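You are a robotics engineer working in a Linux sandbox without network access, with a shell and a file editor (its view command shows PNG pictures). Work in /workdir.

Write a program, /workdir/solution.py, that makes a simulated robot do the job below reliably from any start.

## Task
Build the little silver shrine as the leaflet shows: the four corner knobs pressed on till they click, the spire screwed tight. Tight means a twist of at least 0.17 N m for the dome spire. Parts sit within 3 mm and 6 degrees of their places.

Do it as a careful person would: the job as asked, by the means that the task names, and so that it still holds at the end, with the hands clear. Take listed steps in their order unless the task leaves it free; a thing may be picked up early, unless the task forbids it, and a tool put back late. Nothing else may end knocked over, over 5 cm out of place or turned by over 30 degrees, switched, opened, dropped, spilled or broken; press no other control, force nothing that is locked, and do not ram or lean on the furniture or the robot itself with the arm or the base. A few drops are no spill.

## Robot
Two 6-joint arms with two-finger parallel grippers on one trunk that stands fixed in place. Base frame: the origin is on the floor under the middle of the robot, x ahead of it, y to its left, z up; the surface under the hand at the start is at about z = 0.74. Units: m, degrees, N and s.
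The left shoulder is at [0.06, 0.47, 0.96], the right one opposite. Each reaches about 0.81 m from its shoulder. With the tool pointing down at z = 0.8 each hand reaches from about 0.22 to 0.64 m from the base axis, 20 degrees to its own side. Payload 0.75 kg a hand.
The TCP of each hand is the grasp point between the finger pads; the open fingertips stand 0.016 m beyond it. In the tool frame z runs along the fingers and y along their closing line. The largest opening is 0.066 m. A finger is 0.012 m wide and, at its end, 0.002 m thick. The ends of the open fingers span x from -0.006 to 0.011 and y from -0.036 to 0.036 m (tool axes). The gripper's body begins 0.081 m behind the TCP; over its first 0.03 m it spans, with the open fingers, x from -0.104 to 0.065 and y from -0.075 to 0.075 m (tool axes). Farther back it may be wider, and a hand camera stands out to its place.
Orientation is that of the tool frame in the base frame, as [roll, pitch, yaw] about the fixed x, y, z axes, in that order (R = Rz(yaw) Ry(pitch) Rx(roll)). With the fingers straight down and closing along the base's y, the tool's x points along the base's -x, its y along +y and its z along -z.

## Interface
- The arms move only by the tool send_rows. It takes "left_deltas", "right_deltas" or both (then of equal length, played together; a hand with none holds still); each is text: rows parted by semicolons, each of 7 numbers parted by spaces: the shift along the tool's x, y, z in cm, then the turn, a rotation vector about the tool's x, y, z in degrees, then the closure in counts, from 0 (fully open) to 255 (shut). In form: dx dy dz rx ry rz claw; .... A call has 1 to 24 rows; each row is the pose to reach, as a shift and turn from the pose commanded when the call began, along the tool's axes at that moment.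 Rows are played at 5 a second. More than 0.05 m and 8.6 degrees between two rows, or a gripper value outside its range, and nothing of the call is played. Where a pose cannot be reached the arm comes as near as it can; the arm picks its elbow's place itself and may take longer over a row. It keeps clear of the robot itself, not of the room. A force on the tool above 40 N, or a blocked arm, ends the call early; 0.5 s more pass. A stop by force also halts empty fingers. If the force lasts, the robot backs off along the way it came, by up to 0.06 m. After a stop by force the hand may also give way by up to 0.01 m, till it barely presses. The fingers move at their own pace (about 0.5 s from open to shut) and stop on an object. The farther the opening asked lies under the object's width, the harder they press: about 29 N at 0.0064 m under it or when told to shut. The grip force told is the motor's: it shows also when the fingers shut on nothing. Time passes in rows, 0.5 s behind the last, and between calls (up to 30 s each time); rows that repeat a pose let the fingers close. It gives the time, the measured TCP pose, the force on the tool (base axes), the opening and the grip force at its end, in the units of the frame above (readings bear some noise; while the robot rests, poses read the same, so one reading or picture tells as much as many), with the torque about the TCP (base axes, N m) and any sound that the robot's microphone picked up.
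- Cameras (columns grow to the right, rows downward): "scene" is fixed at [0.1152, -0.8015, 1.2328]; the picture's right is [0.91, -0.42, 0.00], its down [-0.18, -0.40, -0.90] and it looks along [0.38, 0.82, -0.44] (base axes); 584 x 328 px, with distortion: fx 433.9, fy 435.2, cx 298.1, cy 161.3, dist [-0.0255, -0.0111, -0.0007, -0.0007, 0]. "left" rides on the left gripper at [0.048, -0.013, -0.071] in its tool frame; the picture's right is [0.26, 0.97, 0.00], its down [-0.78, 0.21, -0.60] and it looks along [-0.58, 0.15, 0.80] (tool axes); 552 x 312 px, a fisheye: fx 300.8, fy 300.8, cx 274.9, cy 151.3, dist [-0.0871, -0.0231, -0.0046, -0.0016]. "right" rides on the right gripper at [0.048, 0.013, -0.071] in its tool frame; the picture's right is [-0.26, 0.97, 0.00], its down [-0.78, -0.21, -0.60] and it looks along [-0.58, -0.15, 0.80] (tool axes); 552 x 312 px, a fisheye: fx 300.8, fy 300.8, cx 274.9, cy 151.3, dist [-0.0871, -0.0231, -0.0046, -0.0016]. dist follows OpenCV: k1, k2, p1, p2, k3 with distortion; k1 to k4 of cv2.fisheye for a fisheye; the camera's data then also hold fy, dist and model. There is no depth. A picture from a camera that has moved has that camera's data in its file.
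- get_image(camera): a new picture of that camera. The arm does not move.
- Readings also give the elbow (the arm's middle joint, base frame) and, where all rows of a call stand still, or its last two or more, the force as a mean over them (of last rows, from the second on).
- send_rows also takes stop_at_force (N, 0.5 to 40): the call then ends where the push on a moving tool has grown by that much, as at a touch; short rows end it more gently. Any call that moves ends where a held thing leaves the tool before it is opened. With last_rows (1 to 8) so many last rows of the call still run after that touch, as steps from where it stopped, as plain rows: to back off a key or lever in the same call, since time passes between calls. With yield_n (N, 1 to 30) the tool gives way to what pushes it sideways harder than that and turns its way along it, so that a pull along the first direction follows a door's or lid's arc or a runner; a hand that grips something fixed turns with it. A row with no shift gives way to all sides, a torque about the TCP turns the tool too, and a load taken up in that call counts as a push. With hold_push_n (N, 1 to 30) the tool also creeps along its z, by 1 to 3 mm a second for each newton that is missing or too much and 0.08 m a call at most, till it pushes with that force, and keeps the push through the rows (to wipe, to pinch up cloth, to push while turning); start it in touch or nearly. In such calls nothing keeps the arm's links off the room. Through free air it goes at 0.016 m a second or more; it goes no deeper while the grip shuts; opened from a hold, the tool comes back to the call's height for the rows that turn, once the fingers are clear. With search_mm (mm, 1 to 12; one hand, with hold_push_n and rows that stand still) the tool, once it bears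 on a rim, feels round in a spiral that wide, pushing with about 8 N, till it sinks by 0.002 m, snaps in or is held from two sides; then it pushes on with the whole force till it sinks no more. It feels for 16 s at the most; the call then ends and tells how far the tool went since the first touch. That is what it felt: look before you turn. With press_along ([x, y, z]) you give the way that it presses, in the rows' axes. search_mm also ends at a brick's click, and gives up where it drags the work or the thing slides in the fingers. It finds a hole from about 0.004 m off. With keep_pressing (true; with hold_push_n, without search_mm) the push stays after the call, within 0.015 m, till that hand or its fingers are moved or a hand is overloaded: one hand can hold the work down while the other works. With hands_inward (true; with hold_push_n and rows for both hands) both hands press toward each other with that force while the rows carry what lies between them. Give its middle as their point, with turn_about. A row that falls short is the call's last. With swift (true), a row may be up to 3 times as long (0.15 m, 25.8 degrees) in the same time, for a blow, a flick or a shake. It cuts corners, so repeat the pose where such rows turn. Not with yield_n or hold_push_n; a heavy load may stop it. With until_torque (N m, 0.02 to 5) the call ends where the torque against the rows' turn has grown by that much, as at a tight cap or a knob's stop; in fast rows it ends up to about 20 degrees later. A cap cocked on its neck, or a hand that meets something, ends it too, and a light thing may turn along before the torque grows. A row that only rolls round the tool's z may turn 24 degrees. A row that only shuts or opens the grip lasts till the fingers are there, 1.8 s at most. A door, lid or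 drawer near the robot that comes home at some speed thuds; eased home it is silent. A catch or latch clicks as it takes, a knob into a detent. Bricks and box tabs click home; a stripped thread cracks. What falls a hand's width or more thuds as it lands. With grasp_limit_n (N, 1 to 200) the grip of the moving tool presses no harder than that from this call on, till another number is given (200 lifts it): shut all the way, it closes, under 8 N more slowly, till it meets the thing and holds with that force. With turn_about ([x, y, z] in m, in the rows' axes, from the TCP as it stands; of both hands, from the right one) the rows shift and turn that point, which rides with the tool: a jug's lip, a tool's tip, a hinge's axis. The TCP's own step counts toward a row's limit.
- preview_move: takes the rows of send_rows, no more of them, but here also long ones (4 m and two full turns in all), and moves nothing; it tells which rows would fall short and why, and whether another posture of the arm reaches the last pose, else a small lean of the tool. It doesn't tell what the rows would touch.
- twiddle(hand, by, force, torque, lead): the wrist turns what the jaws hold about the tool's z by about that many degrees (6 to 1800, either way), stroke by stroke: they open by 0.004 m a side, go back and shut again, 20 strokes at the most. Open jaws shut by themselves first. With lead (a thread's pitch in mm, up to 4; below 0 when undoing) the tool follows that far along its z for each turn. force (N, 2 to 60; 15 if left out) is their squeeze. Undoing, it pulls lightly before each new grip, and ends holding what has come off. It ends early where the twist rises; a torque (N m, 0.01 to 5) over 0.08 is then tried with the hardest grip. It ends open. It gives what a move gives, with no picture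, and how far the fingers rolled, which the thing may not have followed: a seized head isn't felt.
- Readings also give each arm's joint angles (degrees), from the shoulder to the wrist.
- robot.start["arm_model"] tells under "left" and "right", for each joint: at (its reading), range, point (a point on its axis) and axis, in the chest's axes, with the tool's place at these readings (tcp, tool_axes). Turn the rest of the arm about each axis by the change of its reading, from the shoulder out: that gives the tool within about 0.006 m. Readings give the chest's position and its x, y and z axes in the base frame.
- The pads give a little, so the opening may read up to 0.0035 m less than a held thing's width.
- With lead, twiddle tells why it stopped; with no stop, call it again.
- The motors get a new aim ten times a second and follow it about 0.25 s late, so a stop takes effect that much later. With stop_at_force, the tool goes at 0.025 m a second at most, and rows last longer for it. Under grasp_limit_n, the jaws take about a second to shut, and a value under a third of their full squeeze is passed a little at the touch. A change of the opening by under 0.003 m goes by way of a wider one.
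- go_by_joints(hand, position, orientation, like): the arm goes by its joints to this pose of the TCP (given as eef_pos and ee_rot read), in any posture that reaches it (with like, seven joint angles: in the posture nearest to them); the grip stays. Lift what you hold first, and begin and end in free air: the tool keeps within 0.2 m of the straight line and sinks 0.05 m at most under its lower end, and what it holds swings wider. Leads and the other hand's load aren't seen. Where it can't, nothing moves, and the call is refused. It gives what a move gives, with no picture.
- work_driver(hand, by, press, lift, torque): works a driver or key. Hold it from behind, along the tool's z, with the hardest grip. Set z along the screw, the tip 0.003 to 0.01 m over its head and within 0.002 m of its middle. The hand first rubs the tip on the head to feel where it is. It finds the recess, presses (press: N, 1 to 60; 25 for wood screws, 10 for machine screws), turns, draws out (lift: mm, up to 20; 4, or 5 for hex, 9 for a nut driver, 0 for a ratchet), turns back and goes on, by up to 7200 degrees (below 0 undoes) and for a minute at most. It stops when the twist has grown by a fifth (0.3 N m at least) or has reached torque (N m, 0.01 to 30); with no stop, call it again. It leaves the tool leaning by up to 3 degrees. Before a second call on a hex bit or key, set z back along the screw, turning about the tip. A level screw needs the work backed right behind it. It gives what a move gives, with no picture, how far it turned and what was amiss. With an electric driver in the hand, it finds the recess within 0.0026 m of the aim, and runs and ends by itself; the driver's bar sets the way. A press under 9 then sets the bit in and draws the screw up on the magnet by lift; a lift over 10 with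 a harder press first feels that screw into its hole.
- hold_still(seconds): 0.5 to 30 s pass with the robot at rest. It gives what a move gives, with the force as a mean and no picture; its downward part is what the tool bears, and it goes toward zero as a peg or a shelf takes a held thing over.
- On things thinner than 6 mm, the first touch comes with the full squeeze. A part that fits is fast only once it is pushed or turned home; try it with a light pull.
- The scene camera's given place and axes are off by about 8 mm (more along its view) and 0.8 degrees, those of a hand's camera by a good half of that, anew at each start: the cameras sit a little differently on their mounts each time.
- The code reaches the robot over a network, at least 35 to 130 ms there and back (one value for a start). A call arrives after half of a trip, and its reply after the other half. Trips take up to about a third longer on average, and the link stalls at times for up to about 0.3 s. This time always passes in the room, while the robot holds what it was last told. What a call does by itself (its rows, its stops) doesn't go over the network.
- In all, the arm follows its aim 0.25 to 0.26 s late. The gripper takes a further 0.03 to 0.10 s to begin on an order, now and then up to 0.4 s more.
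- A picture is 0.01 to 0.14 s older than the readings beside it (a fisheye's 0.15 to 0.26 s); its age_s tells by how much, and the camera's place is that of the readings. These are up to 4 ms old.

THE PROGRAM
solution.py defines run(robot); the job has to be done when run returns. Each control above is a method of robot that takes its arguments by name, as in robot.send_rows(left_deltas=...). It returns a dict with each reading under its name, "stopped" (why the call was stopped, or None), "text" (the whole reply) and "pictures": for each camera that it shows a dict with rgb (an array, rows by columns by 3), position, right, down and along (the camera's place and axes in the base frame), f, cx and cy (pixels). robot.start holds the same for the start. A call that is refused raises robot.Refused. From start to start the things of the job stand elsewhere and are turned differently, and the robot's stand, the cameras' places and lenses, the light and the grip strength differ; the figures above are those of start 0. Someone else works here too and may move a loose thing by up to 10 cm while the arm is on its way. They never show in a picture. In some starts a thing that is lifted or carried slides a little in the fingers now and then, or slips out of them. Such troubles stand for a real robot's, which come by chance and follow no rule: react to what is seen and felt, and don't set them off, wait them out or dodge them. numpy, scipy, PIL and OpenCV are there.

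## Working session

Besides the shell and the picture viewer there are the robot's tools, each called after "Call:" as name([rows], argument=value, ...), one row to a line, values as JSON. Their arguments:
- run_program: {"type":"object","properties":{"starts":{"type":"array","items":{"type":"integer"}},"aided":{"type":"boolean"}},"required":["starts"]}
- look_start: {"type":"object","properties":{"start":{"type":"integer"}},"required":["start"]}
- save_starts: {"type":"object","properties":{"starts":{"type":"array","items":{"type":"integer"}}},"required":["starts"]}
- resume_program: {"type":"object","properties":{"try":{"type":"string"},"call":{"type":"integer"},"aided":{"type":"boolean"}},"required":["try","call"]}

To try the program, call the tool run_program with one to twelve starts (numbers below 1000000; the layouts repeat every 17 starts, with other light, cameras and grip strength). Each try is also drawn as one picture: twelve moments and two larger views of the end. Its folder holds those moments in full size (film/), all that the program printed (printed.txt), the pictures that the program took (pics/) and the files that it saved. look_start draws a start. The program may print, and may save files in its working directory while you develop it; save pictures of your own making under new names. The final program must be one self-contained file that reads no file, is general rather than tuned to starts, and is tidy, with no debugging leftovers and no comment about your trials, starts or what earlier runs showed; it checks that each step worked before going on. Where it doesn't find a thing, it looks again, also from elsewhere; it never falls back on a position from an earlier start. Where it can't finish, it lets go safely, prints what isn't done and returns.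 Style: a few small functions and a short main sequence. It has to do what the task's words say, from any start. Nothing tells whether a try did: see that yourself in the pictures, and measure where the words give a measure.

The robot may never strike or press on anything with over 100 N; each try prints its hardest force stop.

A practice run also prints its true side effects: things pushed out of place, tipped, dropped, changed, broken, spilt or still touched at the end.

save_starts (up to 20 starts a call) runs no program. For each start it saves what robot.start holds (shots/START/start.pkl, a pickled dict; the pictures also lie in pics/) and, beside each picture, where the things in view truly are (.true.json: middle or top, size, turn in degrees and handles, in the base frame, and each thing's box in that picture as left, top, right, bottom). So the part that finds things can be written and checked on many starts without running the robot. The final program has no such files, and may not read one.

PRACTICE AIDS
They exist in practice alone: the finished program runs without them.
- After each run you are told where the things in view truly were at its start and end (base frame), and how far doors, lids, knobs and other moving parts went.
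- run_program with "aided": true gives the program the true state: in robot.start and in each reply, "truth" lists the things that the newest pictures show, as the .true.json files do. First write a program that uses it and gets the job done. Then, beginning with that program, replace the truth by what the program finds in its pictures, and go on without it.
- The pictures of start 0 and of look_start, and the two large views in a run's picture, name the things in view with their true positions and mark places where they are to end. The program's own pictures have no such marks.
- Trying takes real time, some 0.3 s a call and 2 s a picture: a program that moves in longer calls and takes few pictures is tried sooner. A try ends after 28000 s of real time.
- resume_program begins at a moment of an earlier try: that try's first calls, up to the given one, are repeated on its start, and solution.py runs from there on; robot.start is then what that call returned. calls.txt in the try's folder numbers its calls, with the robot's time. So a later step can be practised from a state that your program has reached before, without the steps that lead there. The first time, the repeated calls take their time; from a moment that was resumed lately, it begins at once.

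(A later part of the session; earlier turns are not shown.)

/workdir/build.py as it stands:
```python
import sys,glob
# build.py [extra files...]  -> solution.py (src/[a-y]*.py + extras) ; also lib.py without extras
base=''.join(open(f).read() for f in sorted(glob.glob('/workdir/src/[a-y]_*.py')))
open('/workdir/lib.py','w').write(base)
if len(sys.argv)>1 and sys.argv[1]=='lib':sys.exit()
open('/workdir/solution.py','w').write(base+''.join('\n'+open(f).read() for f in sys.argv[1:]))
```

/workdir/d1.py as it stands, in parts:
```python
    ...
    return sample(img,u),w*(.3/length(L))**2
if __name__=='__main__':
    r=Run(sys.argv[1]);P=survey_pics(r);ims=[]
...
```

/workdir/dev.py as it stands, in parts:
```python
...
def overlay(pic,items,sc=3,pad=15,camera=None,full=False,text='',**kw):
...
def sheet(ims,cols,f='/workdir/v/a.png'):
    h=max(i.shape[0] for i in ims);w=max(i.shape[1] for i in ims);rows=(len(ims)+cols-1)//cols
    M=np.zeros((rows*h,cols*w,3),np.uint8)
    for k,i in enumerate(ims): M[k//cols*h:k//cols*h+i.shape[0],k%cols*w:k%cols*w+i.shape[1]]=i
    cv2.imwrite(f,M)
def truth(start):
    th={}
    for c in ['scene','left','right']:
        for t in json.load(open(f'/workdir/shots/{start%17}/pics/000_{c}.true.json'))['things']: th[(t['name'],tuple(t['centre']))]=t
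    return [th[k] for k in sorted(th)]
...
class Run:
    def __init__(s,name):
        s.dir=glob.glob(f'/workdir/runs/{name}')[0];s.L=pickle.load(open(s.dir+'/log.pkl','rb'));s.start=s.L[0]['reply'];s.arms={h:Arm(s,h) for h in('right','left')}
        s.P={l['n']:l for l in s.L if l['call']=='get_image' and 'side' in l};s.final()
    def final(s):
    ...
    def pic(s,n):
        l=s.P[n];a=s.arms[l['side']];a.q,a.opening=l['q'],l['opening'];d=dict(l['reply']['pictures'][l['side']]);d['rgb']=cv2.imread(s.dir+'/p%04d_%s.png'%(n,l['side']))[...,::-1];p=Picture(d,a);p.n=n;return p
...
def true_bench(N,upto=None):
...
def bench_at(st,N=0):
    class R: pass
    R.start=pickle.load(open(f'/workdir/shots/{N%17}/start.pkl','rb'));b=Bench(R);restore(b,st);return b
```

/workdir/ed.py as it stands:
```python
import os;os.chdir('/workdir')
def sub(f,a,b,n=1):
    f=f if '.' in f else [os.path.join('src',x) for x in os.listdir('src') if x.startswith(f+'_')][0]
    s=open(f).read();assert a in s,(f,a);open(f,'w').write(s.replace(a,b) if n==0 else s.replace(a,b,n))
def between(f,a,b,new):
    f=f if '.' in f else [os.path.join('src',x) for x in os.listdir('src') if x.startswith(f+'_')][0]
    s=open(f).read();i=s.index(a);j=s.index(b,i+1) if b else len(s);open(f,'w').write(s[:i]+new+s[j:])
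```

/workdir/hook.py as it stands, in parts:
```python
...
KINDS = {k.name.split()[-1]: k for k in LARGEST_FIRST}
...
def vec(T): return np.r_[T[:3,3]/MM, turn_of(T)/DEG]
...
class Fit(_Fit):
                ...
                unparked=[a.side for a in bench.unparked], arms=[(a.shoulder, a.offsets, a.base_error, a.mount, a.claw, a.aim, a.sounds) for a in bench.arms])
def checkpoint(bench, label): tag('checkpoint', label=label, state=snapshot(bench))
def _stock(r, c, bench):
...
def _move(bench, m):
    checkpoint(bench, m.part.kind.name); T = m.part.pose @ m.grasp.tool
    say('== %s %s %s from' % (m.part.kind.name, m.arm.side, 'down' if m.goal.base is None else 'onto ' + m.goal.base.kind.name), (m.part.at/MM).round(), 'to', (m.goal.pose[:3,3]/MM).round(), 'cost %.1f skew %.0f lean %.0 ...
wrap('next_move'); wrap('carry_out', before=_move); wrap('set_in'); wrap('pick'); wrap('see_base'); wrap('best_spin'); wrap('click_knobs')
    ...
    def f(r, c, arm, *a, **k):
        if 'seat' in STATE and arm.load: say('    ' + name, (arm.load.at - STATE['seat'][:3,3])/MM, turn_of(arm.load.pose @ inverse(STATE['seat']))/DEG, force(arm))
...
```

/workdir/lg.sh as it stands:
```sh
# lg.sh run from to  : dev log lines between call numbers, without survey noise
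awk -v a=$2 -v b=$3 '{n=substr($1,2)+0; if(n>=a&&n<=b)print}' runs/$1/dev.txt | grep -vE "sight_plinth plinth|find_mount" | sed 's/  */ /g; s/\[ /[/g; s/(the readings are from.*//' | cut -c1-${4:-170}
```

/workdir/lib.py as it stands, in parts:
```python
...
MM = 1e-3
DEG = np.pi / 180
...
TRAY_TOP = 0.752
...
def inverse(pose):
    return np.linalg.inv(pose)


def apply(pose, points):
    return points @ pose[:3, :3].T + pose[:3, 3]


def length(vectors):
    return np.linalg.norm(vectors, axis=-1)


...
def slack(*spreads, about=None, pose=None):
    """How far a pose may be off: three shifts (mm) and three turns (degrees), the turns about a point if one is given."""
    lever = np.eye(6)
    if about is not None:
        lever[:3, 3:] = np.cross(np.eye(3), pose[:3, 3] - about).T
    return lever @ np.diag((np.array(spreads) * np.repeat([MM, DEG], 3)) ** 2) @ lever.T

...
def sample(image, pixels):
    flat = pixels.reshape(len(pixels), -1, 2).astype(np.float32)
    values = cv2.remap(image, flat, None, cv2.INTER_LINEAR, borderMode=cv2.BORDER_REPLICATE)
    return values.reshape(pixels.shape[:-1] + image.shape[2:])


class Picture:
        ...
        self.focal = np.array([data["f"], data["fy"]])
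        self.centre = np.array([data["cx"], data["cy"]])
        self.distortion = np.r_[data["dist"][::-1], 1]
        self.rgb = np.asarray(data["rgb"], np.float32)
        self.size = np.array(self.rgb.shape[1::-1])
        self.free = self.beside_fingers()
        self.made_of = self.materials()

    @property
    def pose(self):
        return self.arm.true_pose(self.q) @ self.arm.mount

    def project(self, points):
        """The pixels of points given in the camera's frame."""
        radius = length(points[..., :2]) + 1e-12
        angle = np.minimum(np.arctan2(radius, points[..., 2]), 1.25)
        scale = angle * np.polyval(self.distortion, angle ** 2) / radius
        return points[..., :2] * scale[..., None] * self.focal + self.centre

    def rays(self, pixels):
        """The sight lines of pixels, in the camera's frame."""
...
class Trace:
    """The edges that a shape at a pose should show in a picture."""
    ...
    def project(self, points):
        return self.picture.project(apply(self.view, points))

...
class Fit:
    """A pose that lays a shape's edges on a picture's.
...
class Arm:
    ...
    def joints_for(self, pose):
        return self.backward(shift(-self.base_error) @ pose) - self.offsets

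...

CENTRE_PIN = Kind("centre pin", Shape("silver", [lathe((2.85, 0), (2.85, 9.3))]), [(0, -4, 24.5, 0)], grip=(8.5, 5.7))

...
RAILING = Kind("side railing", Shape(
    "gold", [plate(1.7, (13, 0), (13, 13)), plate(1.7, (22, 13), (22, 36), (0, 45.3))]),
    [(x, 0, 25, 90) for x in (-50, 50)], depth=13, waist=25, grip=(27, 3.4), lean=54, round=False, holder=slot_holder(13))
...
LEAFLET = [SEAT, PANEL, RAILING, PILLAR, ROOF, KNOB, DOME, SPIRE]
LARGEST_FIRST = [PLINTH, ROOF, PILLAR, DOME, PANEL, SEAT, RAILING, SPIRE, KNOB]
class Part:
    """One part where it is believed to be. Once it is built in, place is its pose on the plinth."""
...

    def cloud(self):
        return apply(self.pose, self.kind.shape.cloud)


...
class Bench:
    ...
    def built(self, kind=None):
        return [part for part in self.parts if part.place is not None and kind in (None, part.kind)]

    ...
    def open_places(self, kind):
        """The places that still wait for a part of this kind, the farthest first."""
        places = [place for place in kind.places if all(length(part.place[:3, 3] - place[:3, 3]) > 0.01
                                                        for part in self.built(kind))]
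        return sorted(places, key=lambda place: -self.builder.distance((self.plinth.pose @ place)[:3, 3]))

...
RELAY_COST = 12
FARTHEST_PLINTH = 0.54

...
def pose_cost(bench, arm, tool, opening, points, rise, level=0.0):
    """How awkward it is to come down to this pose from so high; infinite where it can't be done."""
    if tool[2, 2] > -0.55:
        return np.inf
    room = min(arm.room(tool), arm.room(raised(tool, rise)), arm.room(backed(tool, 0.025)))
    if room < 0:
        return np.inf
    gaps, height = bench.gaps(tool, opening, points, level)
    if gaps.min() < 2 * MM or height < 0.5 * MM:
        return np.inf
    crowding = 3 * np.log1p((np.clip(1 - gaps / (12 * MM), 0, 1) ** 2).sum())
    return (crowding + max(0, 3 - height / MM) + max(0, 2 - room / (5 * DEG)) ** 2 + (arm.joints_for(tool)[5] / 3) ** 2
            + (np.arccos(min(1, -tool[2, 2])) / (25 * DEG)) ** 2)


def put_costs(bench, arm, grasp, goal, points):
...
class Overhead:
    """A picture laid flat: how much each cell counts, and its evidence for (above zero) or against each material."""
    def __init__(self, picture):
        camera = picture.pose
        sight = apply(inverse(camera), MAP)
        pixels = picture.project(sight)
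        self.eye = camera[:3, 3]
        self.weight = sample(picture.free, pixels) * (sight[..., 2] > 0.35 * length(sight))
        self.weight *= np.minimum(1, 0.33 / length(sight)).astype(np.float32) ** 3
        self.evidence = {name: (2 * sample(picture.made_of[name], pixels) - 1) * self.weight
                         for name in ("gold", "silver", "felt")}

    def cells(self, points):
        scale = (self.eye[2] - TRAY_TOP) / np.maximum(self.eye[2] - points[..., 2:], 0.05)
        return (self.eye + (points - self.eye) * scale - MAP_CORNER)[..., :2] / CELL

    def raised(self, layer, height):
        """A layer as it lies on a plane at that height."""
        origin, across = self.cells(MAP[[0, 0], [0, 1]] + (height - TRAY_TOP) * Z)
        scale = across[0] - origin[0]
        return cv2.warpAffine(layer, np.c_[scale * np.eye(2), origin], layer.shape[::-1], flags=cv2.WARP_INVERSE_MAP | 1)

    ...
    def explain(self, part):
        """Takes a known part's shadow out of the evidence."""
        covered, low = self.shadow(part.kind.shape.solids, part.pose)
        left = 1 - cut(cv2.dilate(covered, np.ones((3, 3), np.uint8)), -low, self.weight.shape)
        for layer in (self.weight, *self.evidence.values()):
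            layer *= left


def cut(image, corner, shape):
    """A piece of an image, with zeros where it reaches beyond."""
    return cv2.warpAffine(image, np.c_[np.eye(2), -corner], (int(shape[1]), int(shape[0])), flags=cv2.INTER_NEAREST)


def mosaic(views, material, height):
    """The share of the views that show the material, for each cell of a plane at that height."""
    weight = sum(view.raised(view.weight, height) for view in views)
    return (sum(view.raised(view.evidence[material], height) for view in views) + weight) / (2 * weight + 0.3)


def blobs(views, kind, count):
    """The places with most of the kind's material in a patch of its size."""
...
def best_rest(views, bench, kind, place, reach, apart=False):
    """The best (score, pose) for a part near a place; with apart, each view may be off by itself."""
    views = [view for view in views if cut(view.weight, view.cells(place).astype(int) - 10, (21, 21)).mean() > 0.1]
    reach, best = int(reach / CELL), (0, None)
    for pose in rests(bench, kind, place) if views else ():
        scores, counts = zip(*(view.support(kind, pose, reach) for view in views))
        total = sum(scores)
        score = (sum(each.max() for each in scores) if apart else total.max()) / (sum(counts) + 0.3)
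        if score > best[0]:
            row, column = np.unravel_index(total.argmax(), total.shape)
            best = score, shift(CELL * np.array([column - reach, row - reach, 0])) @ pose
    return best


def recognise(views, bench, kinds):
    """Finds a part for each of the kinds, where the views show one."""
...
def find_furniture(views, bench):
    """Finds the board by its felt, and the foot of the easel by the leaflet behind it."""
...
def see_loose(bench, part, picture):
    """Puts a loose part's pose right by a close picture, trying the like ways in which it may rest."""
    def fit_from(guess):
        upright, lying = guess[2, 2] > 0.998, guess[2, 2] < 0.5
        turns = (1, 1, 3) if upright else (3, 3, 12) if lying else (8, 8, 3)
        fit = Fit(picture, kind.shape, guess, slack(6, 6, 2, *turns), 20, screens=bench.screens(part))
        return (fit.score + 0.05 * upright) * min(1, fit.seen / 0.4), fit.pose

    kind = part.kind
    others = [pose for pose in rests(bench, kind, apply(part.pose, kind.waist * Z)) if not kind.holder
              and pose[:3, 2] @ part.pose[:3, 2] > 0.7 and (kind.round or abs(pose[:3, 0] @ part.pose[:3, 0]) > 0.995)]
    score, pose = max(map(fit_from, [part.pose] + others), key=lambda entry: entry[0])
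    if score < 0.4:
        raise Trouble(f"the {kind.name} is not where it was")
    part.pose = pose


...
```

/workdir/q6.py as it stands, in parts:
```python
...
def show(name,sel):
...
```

```bash
cd /workdir; python3 build.py lib; cat > r1.py <<'E'
from dev import *
import sys
def surveys(r):
    """list of (first n, [picture numbers]) for every take_stock"""
    out=[];on=False
    for l in r.L:
        if l['call']=='tag' and l['name']=='survey':out.append([]);on=True
        elif l['call']=='tag' and l['name']=='checkpoint':on=False
        elif l['call']=='get_image' and on and 'side' in l:out[-1].append(l['n'])
    return out
if __name__=='__main__':
  for name in sys.argv[1:]:
    r=Run(name);S=surveys(r);print(name,[(s[0],s[-1],len(s)) for s in S if s])
    N=int(name.split('start')[1]);st=[l for l in r.L if l.get('name')=='checkpoint'][0]['state'];b=bench_at(st,N)
    P=[r.pic(n) for n in S[0]];V=[Overhead(p) for p in P]
    for v in V:
        for p in b.parts:
            if LARGEST_FIRST.index(p.kind)<LARGEST_FIRST.index(RAILING):v.explain(p)
    T=[t for t in truth(N) if 'railing' in t['name']]
    for cnt in (28,len(V)):
        B=blobs(V[:cnt],RAILING,12)
        for t in T:
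            c=np.array(t['centre']);d=length(B[:,:2]-c[:2]);k=d.argmin()
            s,pose=best_rest(V[:cnt],b,RAILING,B[k],0.01+.3*RAILING.high[0]);s2,pose2=best_rest(V[:cnt],b,RAILING,np.r_[c[:2],TRAY_TOP],.005)
            print('  ',cnt,c,'blob',k,'%.0f mm'%(d[k]/MM),'score %.2f at truth %.2f'%(s,s2))
    if len(sys.argv)==2:
        ims=[(mosaic(V[:c],'gold',TRAY_TOP+.025)*255).astype(np.uint8)[...,None].repeat(3,2) for c in (28,len(V))];sheet(ims,2)
E
export OMP_NUM_THREADS=1; time python3 r1.py 011_start0; python3 r1.py 011_start1 011_start6 011_start2
```

```text
011_start0 [(5, 98, 44), (158, 240, 40), (263, 302, 20), (318, 400, 40), (406, 445, 20), (464, 546, 40), (575, 657, 40), (663, 745, 40)]
   28 [ 0.58 -0.39  0.78] blob 0 7 mm score 0.72 at truth 0.71
   28 [ 0.59 -0.04  0.78] blob 1 4 mm score 0.63 at truth 0.62
   44 [ 0.58 -0.39  0.78] blob 0 7 mm score 0.75 at truth 0.73
   44 [ 0.59 -0.04  0.78] blob 1 4 mm score 0.67 at truth 0.66
011_start1 [(5, 98, 44), (154, 193, 20), (387, 426, 20), (746, 836, 24)]
   28 [ 0.53 -0.43  0.78] blob 1 10 mm score 0.77 at truth 0.47
   28 [ 0.54 -0.09  0.78] blob 0 8 mm score 0.72 at truth 0.67
   44 [ 0.53 -0.43  0.78] blob 2 10 mm score 0.78 at truth 0.47
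   44 [ 0.54 -0.09  0.78] blob 0 8 mm score 0.75 at truth 0.70
011_start6 [(5, 56, 24), (65, 165, 43), (225, 264, 20), (284, 323, 20), (339, 421, 40), (440, 479, 20), (494, 533, 20), (551, 633, 40)]
   28 [ 0.63 -0.39  0.78] blob 1 12 mm score 0.73 at truth 0.63
   28 [ 0.64 -0.04  0.78] blob 0 12 mm score 0.72 at truth 0.56
   24 [ 0.63 -0.39  0.78] blob 1 12 mm score 0.73 at truth 0.63
   24 [ 0.64 -0.04  0.78] blob 0 12 mm score 0.72 at truth 0.56
011_start2 [(5, 55, 24), (373, 412, 20), (571, 614, 21), (629, 672, 21), (681, 724, 21), (733, 776, 21), (785, 828, 21), (837, 880, 21)]
   28 [ 0.58 -0.39  0.78] blob 0 5 mm score 0.70 at truth 0.69
   28 [ 0.59 -0.04  0.78] blob 1 4 mm score 0.69 at truth 0.69
   24 [ 0.58 -0.39  0.78] blob 0 5 mm score 0.70 at truth 0.69
   24 [ 0.59 -0.04  0.78] blob 1 4 mm score 0.69 at truth 0.69
real	0m11.454s
user	0m10.755s
sys	0m1.542s
```

```bash
cd /workdir; cat > r2.py <<'E'
from r1 import *
import lib
name=sys.argv[1];r=Run(name);S=surveys(r)
N=int(name.split('start')[1]);st=[l for l in r.L if l.get('name')=='checkpoint'][0]['state'];b=bench_at(st,N);b.parts=b.built()
P=[r.pic(n) for n in S[0][:int(sys.argv[2])]];V=[Overhead(p) for p in P];find_furniture(V,b)
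for v in V:v.explain(b.plinth)
_b=lib.best_rest
def br(views,bench,kind,place,reach,apart=False):
    s,p=_b(views,bench,kind,place,reach,apart)
    if kind is RAILING:print(kind.name,place*1000,reach,s,None if p is None else vec(p))
    return s,p
lib.best_rest=br
t0=time.time();F=recognise(V,b,[k for k in LEAFLET for _ in k.places]);print(len(F),time.time()-t0)
E
export OMP_NUM_THREADS=1; time python3 r2.py 011_start0 24
```

```text
side railing [ 586.  -388.5  752. ] 0.0166 0.72457623 [ 583.  -388.5  752.     0.     0.    90. ]
side railing [593.5 -34.5 752. ] 0.0166 0.63014764 [592. -36. 752.   0.   0.  90.]
side railing [442. -42. 752.] 0.0166 0.31558627 [443.5 -45.  752.    0.    0.   82.5]
side railing [ 589.  -271.5  752. ] 0.0166 0.26745766 [ 572.5 -265.5  752.     0.     0.   157.5]
side railing [ 436. -384.  752.] 0.0166 0.18566643 [ 436.  -370.5  752.     0.     0.    82.5]
side railing [518.5 325.5 752. ] 0.0166 0.16123848 [524.5 316.5 740.    0.    0.   90. ]
side railing [ 473.5 -360.   752. ] 0.0166 0.29397526 [ 458.5 -363.   752.     0.     0.   172.5]
side railing [ 409.  -313.5  752. ] 0.0166 0.13976322 [ 412.  -319.5  752.     0.     0.    97.5]
side railing [521.5 217.5 752. ] 0.0166 0.18240207 [526.  226.5 740.    0.    0.   90. ]
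side railing [544. 144. 752.] 0.0166 0.6176202 [533.5 145.5 752.    0.    0.    0. ]
side railing [736. 195. 752.] 0.0166 0.06990808 [719.5 190.5 740.    0.    0.    0. ]
side railing [ 262. -618.  752.] 0.0166 0.03626887 [ 260.5 -607.5  740.     0.     0.    97.5]
side railing [ 583.  -388.5  777. ] 0.005 0.7183571 [ 583.  -388.5  752.     0.     0.    90. ]
side railing [593.5 -34.5 752. ] 0.0166 0.63014764 [592. -36. 752.   0.   0.  90.]
side railing [442. -42. 752.] 0.0166 0.31558627 [443.5 -45.  752.    0.    0.   82.5]
side railing [ 589.  -271.5  752. ] 0.0166 0.26745766 [ 572.5 -265.5  752.     0.     0.   157.5]
side railing [ 436. -384.  752.] 0.0166 0.18566643 [ 436.  -370.5  752.     0.     0.    82.5]
side railing [518.5 325.5 752. ] 0.0166 0.16123848 [524.5 316.5 740.    0.    0.   90. ]
side railing [ 473.5 -360.   752. ] 0.0166 0.29397526 [ 458.5 -363.   752.     0.     0.   172.5]
side railing [ 409.  -313.5  752. ] 0.0166 0.13976322 [ 412.  -319.5  752.     0.     0.    97.5]
side railing [521.5 217.5 752. ] 0.0166 0.18240207 [526.  226.5 740.    0.    0.   90. ]
side railing [544. 144. 752.] 0.0166 0.6176202 [533.5 145.5 752.    0.    0.    0. ]
side railing [736. 195. 752.] 0.0166 0.06990808 [719.5 190.5 740.    0.    0.    0. ]
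side railing [ 262. -618.  752.] 0.0166 0.03626887 [ 260.5 -607.5  740.     0.     0.    97.5]
side railing [592. -36. 777.] 0.005 0.6251526 [592. -36. 752.   0.   0.  90.]
15 29.56602454185486
real	0m35.039s
user	0m35.811s
sys	0m1.076s
```

```bash
cd /workdir; diff src_ctx7/i_recognition.py src/i_recognition.py; diff src_ctx7/j_survey.py src/j_survey.py; cat > r2.py <<'E'
from r1 import *
import lib
name=sys.argv[1];r=Run(name);S=surveys(r)
N=int(name.split('start')[1]);st=[l for l in r.L if l.get('name')=='checkpoint' and l['n']<=max(S[int(sys.argv[3])][0],100)][-1]['state'];b=bench_at(st,N);b.parts=b.built()
P=[r.pic(n) for n in S[int(sys.argv[3])][:int(sys.argv[2])]];V=[Overhead(p) for p in P];find_furniture(V,b)
for v in V:
    for p in b.built():v.explain(p)
_b=lib.best_rest
def br(views,bench,kind,place,reach,apart=False):
    s,p=_b(views,bench,kind,place,reach,apart)
    if kind is RAILING and s>.3:print(kind.name,place*1000,reach,s,None if p is None else vec(p))
    return s,p
lib.best_rest=br
t0=time.time();F=recognise(V,b,[k for k in LEAFLET for _ in b.open_places(k)]);print(len(F),time.time()-t0)
E
export OMP_NUM_THREADS=1; time python3 r2.py 011_start0 44 0 & python3 r2.py 011_start0 40 3; wait
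```

```text
side railing [ 584.5 -388.5  752. ] 0.0166 0.7442569 [ 583.  -388.5  752.     0.     0.    90. ]
side railing [593.5 -34.5 752. ] 0.0166 0.65854317 [590.5 -36.  752.    0.    0.   90. ]
side railing [442.  -40.5 752. ] 0.0166 0.33905458 [440.5 -39.  752.    0.    0.  127.5]
side railing [544. 138. 752.] 0.0166 0.79854727 [529.  142.5 752.    0.    0.    7.5]
side railing [ 584.5 -388.5  752. ] 0.0166 0.7442569 [ 583.  -388.5  752.     0.     0.    90. ]
side railing [593.5 -34.5 752. ] 0.0166 0.65854317 [590.5 -36.  752.    0.    0.   90. ]
side railing [442.  -40.5 752. ] 0.0166 0.33905458 [440.5 -39.  752.    0.    0.  127.5]
side railing [544. 138. 752.] 0.0166 0.79854727 [529.  142.5 752.    0.    0.    7.5]
11 37.873833417892456
side railing [ 586.  -388.5  752. ] 0.0166 0.75275713 [ 583.  -388.5  752.     0.     0.    90. ]
side railing [593.5 -34.5 752. ] 0.0166 0.66987634 [592. -36. 752.   0.   0.  90.]
side railing [442.  -43.5 752. ] 0.0166 0.32387057 [442.  -45.  752.    0.    0.   82.5]
side railing [ 473.5 -358.5  752. ] 0.0166 0.33740455 [ 458.5 -363.   752.     0.     0.   172.5]
side railing [544. 144. 752.] 0.0166 0.6028659 [527.5 145.5 752.    0.    0.    7.5]
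side railing [ 583.  -388.5  777. ] 0.005 0.74304163 [ 583.  -388.5  752.     0.     0.    90. ]
side railing [593.5 -34.5 752. ] 0.0166 0.66987634 [592. -36. 752.   0.   0.  90.]
side railing [442.  -43.5 752. ] 0.0166 0.32387057 [442.  -45.  752.    0.    0.   82.5]
side railing [ 473.5 -358.5  752. ] 0.0166 0.33740455 [ 458.5 -363.   752.     0.     0.   172.5]
side railing [544. 144. 752.] 0.0166 0.6028659 [527.5 145.5 752.    0.    0.    7.5]
side railing [592. -36. 777.] 0.005 0.66390496 [592. -36. 752.   0.   0.  90.]
15 46.91446399688721
real	0m56.629s
user	0m54.576s
sys	0m1.423s
```

```bash
cd /workdir; python3 - <<'E'
from ed import *
between('i','def recognise(','def largest_patch','''def recognise(views, bench, kinds):
    """Finds a part for each of the kinds, where the views show one."""
    found = []
    for kind in (kind for kind in LARGEST_FIRST if kind in kinds):
        rough = [best_rest(views, bench, kind, place, 0.01 + 0.3 * kind.high[0]) for place in blobs(views, kind, 14)]
        places = [apply(pose, kind.waist * Z) for score, pose in rough if score > 0.3]
        for _ in range(kinds.count(kind)):
            score, pose = max((best_rest(views, bench, kind, place, 0.005) for place in places),
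                              key=lambda entry: entry[0], default=(0, None))
            if score > 0.38:
                found.append(Part(kind, pose))
                places = [place for place in places if length(place - apply(pose, kind.waist * Z)) > 0.012]
                for view in views:
                    view.explain(found[-1])
    return found


''')
E
python3 build.py lib; cat > r3.py <<'E'
from r1 import *
import lib,collections
_b=lib.best_rest;REC=[]
def br(views,bench,kind,place,reach,apart=False):
    s,p=_b(views,bench,kind,place,reach,apart)
    if reach==.005:REC.append((kind,s,p))
    return s,p
lib.best_rest=br
for name in sys.argv[1:]:
    name,_,k=name.partition(':');r=Run(name);S=surveys(r);k=int(k or 0)
    N=int(name.split('start')[1]);cp=[l for l in r.L if l.get('name')=='checkpoint' and l['n']<=max(S[k][-1]+1,100)]
    P=[r.pic(n) for n in S[k][:24 if k==0 else 20]];V=[Overhead(p) for p in P]
    if name[:3]>='010':b=bench_at(cp[-1 if k else 0]['state'],N);b.parts=b.built()
    else:b=true_bench(N);b.parts=b.built()
    find_furniture(V,b)
    for v in V:
        for p in b.built():v.explain(p)
    REC.clear();t0=time.time();F=recognise(V,b,[k for k in LEAFLET for _ in b.open_places(k)]);T=truth(N);out=[]
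    def err(kind,pose):
        c=apply(pose,(kind.low+kind.high)/2);return min(length(np.array(t['centre'])-c) for t in T if KINDS[t['name'].split()[-1]] is kind)
    for kind in LEAFLET:
        acc=[(max(s for k,s,p in REC if p is f.pose),err(kind,f.pose)) for f in F if f.kind is kind]
        bad=max([s for k,s,p in REC if k is kind and p is not None and err(kind,p)>.015],default=0)
        out.append(kind.name.split()[-1][:3]+' '+' '.join('%.2f'%s+('!%.0f'%(e/MM) if e>.008 else '') for s,e in acc)+(' (%.2f)'%bad if bad>.25 else ''))
    print(name,len(F),'%.0fs'%(time.time()-t0),'; '.join(out),flush=True)
E
export OMP_NUM_THREADS=1; python3 r3.py 011_start0 011_start0:3 011_start1 011_start2 011_start6 011_start8 011_start9 011_start10 011_start13 > v/r3a.txt 2>&1 &
python3 r3.py 009_start5 009_start7 009_start11 009_start16 009_start8 009_start13 010_start0 010_start1 011_start6:1 > v/r3b.txt 2>&1; wait; cat v/r3a.txt v/r3b.txt
```

```text
011_start0 15 25s sea 0.63 (0.35); pan 0.75 (0.31); rai 0.72 0.63 (0.31); pil 0.57 0.59 0.54 0.57; roo 0.63 (0.45); kno 0.68!241 0.63 0.62 0.59 (0.68); dom 0.66; spi 0.62 (0.47)
011_start0 13 17s sea ; pan ; rai 0.73 0.68 (0.49); pil 0.60 0.60 0.60 0.61; roo 0.63 (0.52); kno 0.65 0.64 0.63 0.56; dom 0.64; spi 0.61 (0.51)
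011_start1 15 26s sea 0.64 (0.40); pan 0.77!8 (0.37); rai 0.76!9 0.72 (0.35); pil 0.64 0.65 0.64!8 0.63!8; roo 0.72 (0.47); kno 0.68 0.65 0.57 0.54; dom 0.85 (0.33); spi 0.62 (0.34)
011_start2 15 23s sea 0.63 (0.45); pan 0.79 (0.32); rai 0.69 0.69 (0.33); pil 0.58 0.60 0.58 0.60; roo 0.81 (0.51); kno 0.72!247 0.60 0.59 0.57 (0.72); dom 0.65 (0.34); spi 0.72 (0.48)
Traceback (most recent call last):
  File "/workdir/r3.py", line 13, in <module>
    if name[:3]>='010':b=bench_at(cp[-1 if k else 0]['state'],N);b.parts=b.built()
                                  ~~^^^^^^^^^^^^^^^^
IndexError: list index out of range
009_start5 15 16s sea 0.69 (0.33); pan 0.77 (0.32); rai 0.73 0.67 (0.36); pil 0.58 0.56 0.54 0.56; roo 0.52!260 (0.52); kno 0.66 0.61 0.56 0.52; dom 0.70 (0.34); spi 0.66
009_start7 15 17s sea 0.60 (0.40); pan 0.82 (0.32); rai 0.75 0.75 (0.38); pil 0.64 0.62 0.62 0.59; roo 0.65 (0.50); kno 0.68 0.66 0.65 0.62!77 (0.62); dom 0.71 (0.38); spi 0.54
009_start11 15 15s sea 0.64 (0.40); pan 0.78 (0.38); rai 0.73 0.65 (0.37); pil 0.58 0.59 0.57 0.59; roo 0.61 (0.48); kno 0.67 0.67 0.63 0.56; dom 0.45!17 (0.45); spi 0.68
009_start16 15 14s sea 0.64 (0.39); pan 0.79!8 (0.32); rai 0.74!8 0.71 (0.40); pil 0.63 0.59 0.59 0.59; roo 0.62 (0.45); kno 0.67 0.65 0.65 0.52; dom 0.81; spi 0.39 (0.30)
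009_start8 15 13s sea 0.63 (0.35); pan 0.76 (0.32); rai 0.70 0.66 (0.47); pil 0.59 0.60 0.57 0.58; roo 0.71 (0.52); kno 0.63 0.62 0.61 0.58; dom 0.49 (0.33); spi 0.55
009_start13 15 14s sea 0.66 (0.36); pan 0.79 (0.39); rai 0.77!8 0.70 (0.42); pil 0.61 0.61 0.59 0.60; roo 0.69 (0.44); kno 0.66 0.65 0.64 0.62; dom 0.45 (0.35); spi 0.47 (0.47)
Traceback (most recent call last):
  File "/workdir/r3.py", line 10, in <module>
    name,_,k=name.partition(':');r=Run(name);S=surveys(r);k=int(k or 0)
                                   ~~~^^^^^^
  File "/workdir/dev.py", line 32, in __init__
    s.dir=glob.glob(f'/workdir/runs/{name}')[0];s.L=pickle.load(open(s.dir+'/log.pkl','rb'));s.start=s.L[0]['reply'];s.arms={h:Arm(s,h) for h in('right','left')}
                                                                ~~~~^^^^^^^^^^^^^^^^^^^^^^^
FileNotFoundError: [Errno 2] No such file or directory: '/workdir/runs/010_start0/log.pkl'
```

```bash
cd /workdir; cat > r4.py <<'E'
from r1 import *
import lib
ims=[]
for name in sys.argv[1:]:
    name,_,k=name.partition(':');r=Run(name);S=surveys(r);k=int(k or 0)
    N=int(name.split('start')[1]);cp=[l for l in r.L if l.get('name')=='checkpoint']
    P=[r.pic(n) for n in S[k][:24 if k==0 else 20]];V=[Overhead(p) for p in P]
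    if name[:3]>='010':b=bench_at(cp[0]['state'],N);b.parts=b.built()
    else:b=true_bench(N);b.parts=b.built()
    find_furniture(V,b)
    for v in V:
        for p in b.built():v.explain(p)
    F=recognise(V,b,[k for k in LEAFLET for _ in b.open_places(k)]);T=truth(N)
    for f in F:
        c=apply(f.pose,(f.kind.low+f.kind.high)/2);e=min(length(np.array(t['centre'])-c) for t in T if KINDS[t['name'].split()[-1]] is f.kind)
        if e>.015:
            print(name,f.kind.name,c,e,[(t['centre'],t['tilt']) for t in T if KINDS[t['name'].split()[-1]] is f.kind])
            Q=sorted(P,key=lambda p:-Trace(p,p.pose,f.kind.shape,f.pose).weight.sum())[:3]
            for p in Q:
                im=overlay(p,[(f.kind.shape,f.pose)],sc=2,pad=45,text=name+f.kind.name);ims.append(cv2.resize(im,(330,260)))
sheet(ims,3)
E
export OMP_NUM_THREADS=1; time python3 r4.py 011_start0 011_start2 009_start5 009_start7 009_start11
```

```text
011_start0 corner knob [ 0.59 -0.04  0.76] 0.2409434579445631 [([0.411, -0.315, 0.765], 0), ([0.439, -0.383, 0.765], 0), ([0.477, -0.357, 0.765], 0), ([0.596, -0.282, 0.765], 0)]
011_start2 corner knob [ 0.59 -0.04  0.76] 0.2474891697275766 [([0.334, -0.199, 0.765], 0), ([0.375, -0.251, 0.765], 0), ([0.496, -0.271, 0.765], 0), ([0.638, -0.304, 0.753], 0)]
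009_start5 roof [0.15 0.01 0.77] 0.2598446651366928 [([0.344, 0.192, 0.784], 7)]
009_start7 corner knob [ 0.59 -0.43  0.76] 0.07735022207277079 [([0.285, -0.411, 0.748], 86), ([0.47, -0.535, 0.753], 0), ([0.502, -0.37, 0.765], 0), ([0.509, -0.439, 0.765], 0)]
009_start11 dome [0.29 0.19 0.77] 0.016523071046480032 [([0.279, 0.2, 0.759], 0)]
real	1m52.882s
user	1m54.651s
sys	0m2.248s
```

View /workdir/v/a.png

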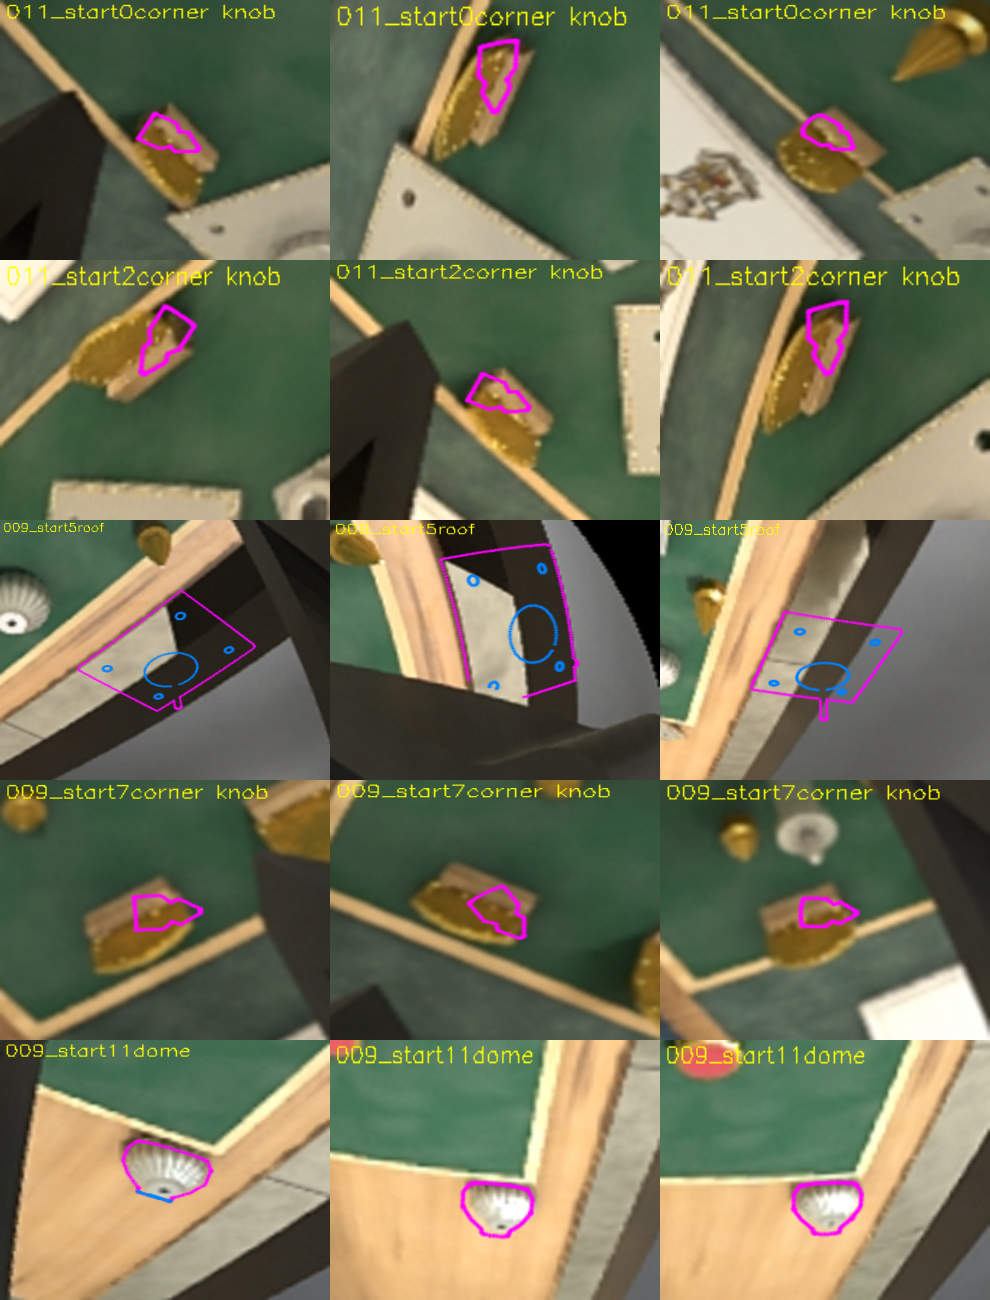

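```bash
cd /workdir; cat > r5.py <<'E'
from r1 import *
import lib,collections
_b=lib.best_rest;REC=[]
def br(views,bench,kind,place,reach,apart=False):
    s,p=_b(views,bench,kind,place,reach,apart)
    if reach==.005 and p is not None and not any(k is kind and length(q[:3,3]-p[:3,3])<.008 for k,_,q in REC):REC.append((kind,s,p))
    return s,p
lib.best_rest=br
def edge(P,kind,pose,n=4):
    c=apply(pose,kind.waist*Z)
    def good(p):
        L=apply(inverse(p.pose),c);return sample(p.free,p.project(L)[None])[0]*(L[2]>.5*length(L))/length(L)
    F=[Fit(p,kind.shape,pose,slack(3,3,1,2,2,4),8) for p in sorted(P,key=lambda p:-good(p))[:n+2]]
    return sum(f.score*f.seen for f in F)/(sum(f.seen for f in F)+.3)
for name in sys.argv[1:]:
    name,_,k=name.partition(':');r=Run(name);S=surveys(r);k=int(k or 0)
    N=int(name.split('start')[1]);cp=[l for l in r.L if l.get('name')=='checkpoint']
    P=[r.pic(n) for n in S[k][:24 if k==0 else 20]];V=[Overhead(p) for p in P]
    if name[:3]>='010':b=bench_at(cp[0]['state'],N);b.parts=b.built()
    else:b=true_bench(N);b.parts=b.built()
    find_furniture(V,b)
    for v in V:
        for p in b.built():v.explain(p)
    REC.clear();t0=time.time();F=recognise(V,b,[k for k in LEAFLET for _ in b.open_places(k)]);T=truth(N);out=[]
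    def err(kind,pose):
        c=apply(pose,(kind.low+kind.high)/2);return min(length(np.array(t['centre'])-c) for t in T if KINDS[t['name'].split()[-1]] is kind)
    t1=time.time()
    for kind in LEAFLET:
        R=[(s,edge(P,kind,p),err(kind,p)) for k,s,p in REC if k is kind and s>.3]
        out.append(kind.name.split()[-1][:3]+' '+' '.join('%.0f/%.0f'%(s*100,e*100) for s,e,d in R if d<.02)+' ('+' '.join('%.0f/%.0f'%(s*100,e*100) for s,e,d in R if d>=.02)+')')
    print(name,len(F),'%.0fs %.0fs'%(t1-t0,time.time()-t1),'; '.join(out),flush=True)
E
export OMP_NUM_THREADS=1; python3 r5.py 011_start0 011_start1 011_start2 011_start8 011_start9 011_start10 011_start13 > v/r3a.txt 2>&1 &
python3 r5.py 009_start5 009_start7 009_start11 009_start16 009_start8 009_start13  > v/r3b.txt 2>&1; wait; cat v/r3a.txt v/r3b.txt
```

```text
011_start0 15 27s 5s sea 63/68 (35/33 32/26 31/20); pan 75/54 (31/13); rai 72/60 63/56 (31/20); pil 55/64 57/77 51/75 54/76 (); roo 63/83 (45/28 40/23 41/18); kno 62/63 63/77 59/55 52/35 (68/22); dom 66/76 (); spi 62/83 (35/17 35/14 32/13 47/29)
011_start1 15 25s 5s sea 64/68 (34/28 30/23 40/23); pan 77/68 (37/9 32/14); rai 72/53 76/65 (35/12); pil 60/70 64/82 63/80 61/70 (); roo 72/80 (42/20 47/33 36/29 40/18 34/19); kno 65/84 68/50 54/70 57/53 (); dom 85/87 (32/22 33/22); spi 62/76 (34/11 34/29)
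011_start2 15 23s 4s sea 63/67 (45/21 35/32); pan 79/56 (32/13); rai 69/58 69/50 (33/24); pil 56/76 55/74 58/77 58/76 (); roo 81/80 (51/18 46/29 44/23); kno 59/76 60/72 57/74 50/73 (72/21); dom 65/58 (31/18 34/15); spi 72/69 (48/27)
011_start8 15 26s 6s sea 64/69 (34/14); pan 74/70 (35/5); rai 72/67 64/61 (37/26); pil 55/70 56/76 55/71 55/76 (); roo 72/81 (52/21 32/29 43/23 38/18 39/21 38/20); kno 63/79 58/76 55/60 48/81 (40/42 35/27); dom 59/78 (31/14 32/17); spi 59/73 (66/24)
011_start9 15 21s 5s sea 62/48 (31/22 35/19); pan 77/62 (35/7); rai 75/56 65/58 (32/16); pil 58/66 50/68 55/67 57/66 (); roo 77/77 (55/21 35/26 36/34 39/16 38/14); kno 60/81 57/72 64/68 56/52 (35/16); dom 73/81 (34/15 34/11); spi 67/72 (32/16 38/33)
011_start10 15 20s 4s sea 63/75 (32/27); pan 76/69 (35/10 31/12); rai 76/62 65/64 (36/14); pil 56/71 54/63 58/76 59/77 (); roo 71/75 (42/19 40/17 43/27 44/37 32/16); kno 63/73 67/78 60/69 71/86 (); dom 86/88 (31/17); spi 65/78 (31/21)
011_start13 15 28s 5s sea 65/59 (30/26 33/20); pan 76/68 (); rai 73/70 64/62 (38/19 32/27 34/15); pil 54/74 54/68 59/79 58/76 (); roo 74/82 (44/17 30/16 35/32 41/20 34/16); kno 62/82 58/76 56/78 55/52 (); dom 68/48 (33/20 33/17); spi 66/76 (42/21 39/23)
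009_start5 15 19s 6s sea 69/72 (33/26); pan 77/68 (32/6 31/17); rai 73/64 67/57 (36/23); pil 53/67 54/69 53/75 58/76 (); roo 44/67 (52/23 37/33 34/19 38/18 42/27); kno 61/73 66/80 56/71 52/57 (); dom 70/84 (33/20 34/20 32/12); spi 66/78 ()
009_start7 15 15s 6s sea 60/61 (40/26 34/22); pan 82/59 (30/14 32/14); rai 75/61 75/49 (38/25); pil 64/82 61/80 56/76 60/70 (); roo 65/52 (50/19 37/22 46/25 39/26); kno 65/54 66/61 68/49 49/68 (62/18); dom 71/84 (38/14); spi 54/66 ()
009_start11 15 13s 4s sea 64/64 (40/25); pan 78/73 (35/14 38/17); rai 73/64 65/52 (37/24); pil 56/68 57/76 57/78 58/75 (); roo 61/73 (48/25 43/26 34/30 42/18 34/18); kno 67/86 67/81 63/82 56/67 (); dom 45/48 (33/21 33/17); spi 68/80 ()
009_start16 15 14s 4s sea 64/61 (39/26 34/18); pan 79/59 (32/12); rai 74/59 71/41 (40/29); pil 63/82 56/70 59/78 57/70 (); roo 62/66 (36/27 45/26 33/21 34/5 32/10); kno 65/66 67/63 65/72 52/63 (); dom 81/73 (); spi 39/60 (30/19)
009_start8 15 13s 4s sea 63/71 (35/23); pan 76/69 (32/18 31/18); rai 70/62 66/52 (47/41); pil 59/75 42/66 57/79 56/75 (); roo 71/75 (52/21 34/29 44/24 35/19 36/21 45/27); kno 62/76 61/78 63/77 58/78 (); dom 49/76 (33/22 31/17); spi 55/77 ()
009_start13 15 16s 5s sea 66/65 (31/25 31/21 36/22); pan 79/68 (39/14 31/16 33/18); rai 77/68 70/56 (42/31 35/21); pil 58/67 58/72 61/76 59/75 (); roo 69/70 (44/21 39/29 41/16 31/16 39/23); kno 65/84 66/41 62/75 64/86 (); dom 45/64 (34/21 35/20); spi 47/65 (47/18)
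```

```bash
cd /workdir; python3 - <<'E'
from ed import *
between('i','def recognise(','def largest_patch','''def edges_shown(views, kind, pose):
    """The share of a part's edges that the nearest pictures show."""
    near = sorted(views, key=lambda view: -view.weight_at(apply(pose, kind.waist * Z)))[:6]
    fits = [Fit(view.picture, kind.shape, pose, slack(3, 3, 1, 2, 2, 4), 8) for view in near]
    return sum(fit.score * fit.seen for fit in fits) / (sum(fit.seen for fit in fits) + 0.3)


def recognise(views, bench, kinds):
    """Finds a part for each of the kinds, where the views show one."""
    found = []
    for kind in (kind for kind in LARGEST_FIRST if kind in kinds):
        rough = [best_rest(views, bench, kind, place, 0.01 + 0.3 * kind.high[0]) for place in blobs(views, kind, 14)]
        fine = [best_rest(views, bench, kind, apply(pose, kind.waist * Z), 0.005) for score, pose in rough if score > 0.27]
        rated = [(score * edges_shown(views, kind, pose), Part(kind, pose)) for score, pose in fine if score > 0.27]
        for score, part in sorted(rated, key=lambda entry: -entry[0]):
            wanted = sum(other.kind is kind for other in found) < kinds.count(kind)
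            if wanted and score > 0.16 and all(length(part.middle - other.middle) > 0.015 for other in found):
                found.append(part)
                for view in views:
                    view.explain(part)
    return found


''')
sub('i','''        self.eye = camera[:3, 3]
''','''        self.picture, self.eye = picture, camera[:3, 3]
''')
sub('i','''    def raised(self, layer, height):''','''    def weight_at(self, point):
        return cut(self.weight, self.cells(point).astype(int) - 10, (21, 21)).mean()

    def raised(self, layer, height):''')
sub('i','cut(view.weight, view.cells(place).astype(int) - 10, (21, 21)).mean() > 0.1','view.weight_at(place) > 0.1')
sub('e','''    def cloud(self):''','''    @property
    def middle(self):
        return apply(self.pose, self.kind.waist * Z)

    def cloud(self):''')
sub('k','apply(part.pose, kind.waist * Z)','part.middle')
sub('e','grip=(8.5, 5.7)','grip=(8.5, 7.5)')
sub('h','FARTHEST_PLINTH = 0.54','FARTHEST_PLINTH = 0.525')
sub('h','''    crowding = 3 * np.log1p((np.clip(1 - gaps / (12 * MM), 0, 1) ** 2).sum())
    return (crowding + max(0, 3 - height / MM) + max(0, 2 - room / (5 * DEG)) ** 2 + (arm.joints_for(tool)[5] / 3) ** 2
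''','''    crowding = 3 * np.log1p((np.clip(1 - gaps / (12 * MM), 0, 1) ** 2).sum())
    q = arm.joints_for(tool)
    return (crowding + max(0, 3 - height / MM) + max(0, 2 - room / (5 * DEG)) ** 2 + (q[5] / 3) ** 2
            + (max(0, 60 * DEG - q[2]) / (8 * DEG)) ** 2
''')
E
python3 build.py lib; bash lg.sh 011_start6 56 66; cat > r3.py <<'E'
from r1 import *
for name in sys.argv[1:]:
    name,_,k=name.partition(':');r=Run(name);S=surveys(r);k=int(k or 0)
    N=int(name.split('start')[1]);cp=[l for l in r.L if l.get('name')=='checkpoint' and l['n']<=max(S[k][-1]+1,100)]
    P=[r.pic(n) for n in S[k][:24 if k==0 else 20]];V=[Overhead(p) for p in P]
    if name[:3]>='010' and cp:b=bench_at(cp[-1 if k else 0]['state'],N);b.parts=b.built()
    else:b=true_bench(N);b.parts=b.built()
    find_furniture(V,b)
    for v in V:
        for p in b.built():v.explain(p)
    t0=time.time();W=[k for k in LEAFLET for _ in b.open_places(k)];F=recognise(V,b,W);T=truth(N);out=[]
    def err(kind,pose):
        c=apply(pose,(kind.low+kind.high)/2);return min(length(np.array(t['centre'])-c) for t in T if KINDS[t['name'].split()[-1]] is kind)
    print(name,len(F),len(W),'%.0fs'%(time.time()-t0),[(f.kind.name,round(err(f.kind,f.pose)/MM)) for f in F if err(f.kind,f.pose)>.007],flush=True)
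E
export OMP_NUM_THREADS=1; python3 r3.py 011_start0 011_start0:3 011_start1 011_start2 011_start6 011_start8 011_start9 011_start10 011_start13 > v/r3a.txt 2>&1 &
python3 r3.py 009_start5 009_start7 009_start11 009_start16 009_start8 009_start13 011_start6:1 011_start2:2 > v/r3b.txt 2>&1; wait; cat v/r3a.txt v/r3b.txt
```

```text
[56] see_base plinth 0.75 0.42 [-0.44 -2.2 0.04 0.47 -0.34 -0.03]
[61] !! in take_hold Trouble('the fingers missed the centre pin')
[61] LET GO
011_start0 15 15 34s []
011_start0 13 13 22s []
011_start1 15 15 31s [('pillar', 8), ('pillar', 8), ('pillar', 8), ('pillar', 7), ('dome', 8), ('arched panel', 8), ('side railing', 9), ('spire', 8), ('corner knob', 7), ('corner knob', 8)]
011_start2 15 15 25s []
011_start6 15 15 25s [('roof', 9), ('pillar', 8), ('pillar', 9), ('pillar', 7), ('arched panel', 10), ('lotus seat', 7), ('side railing', 10), ('side railing', 9), ('spire', 7), ('corner knob', 9)]
011_start8 15 15 24s []
011_start9 15 15 26s []
011_start10 15 15 30s []
011_start13 15 15 35s []
009_start5 15 15 22s []
009_start7 15 15 24s [('roof', 8)]
009_start11 15 15 21s [('dome', 17)]
009_start16 15 15 19s [('pillar', 7), ('arched panel', 8), ('side railing', 8), ('corner knob', 7)]
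009_start8 15 15 18s []
009_start13 15 15 16s [('side railing', 8)]
011_start6 14 15 24s [('roof', 10), ('pillar', 7), ('pillar', 7), ('pillar', 9), ('pillar', 10), ('dome', 9), ('arched panel', 9), ('lotus seat', 8), ('side railing', 10), ('side railing', 8), ('spire', 8)]
011_start2 3 3 4s [('corner knob', 213)]
```

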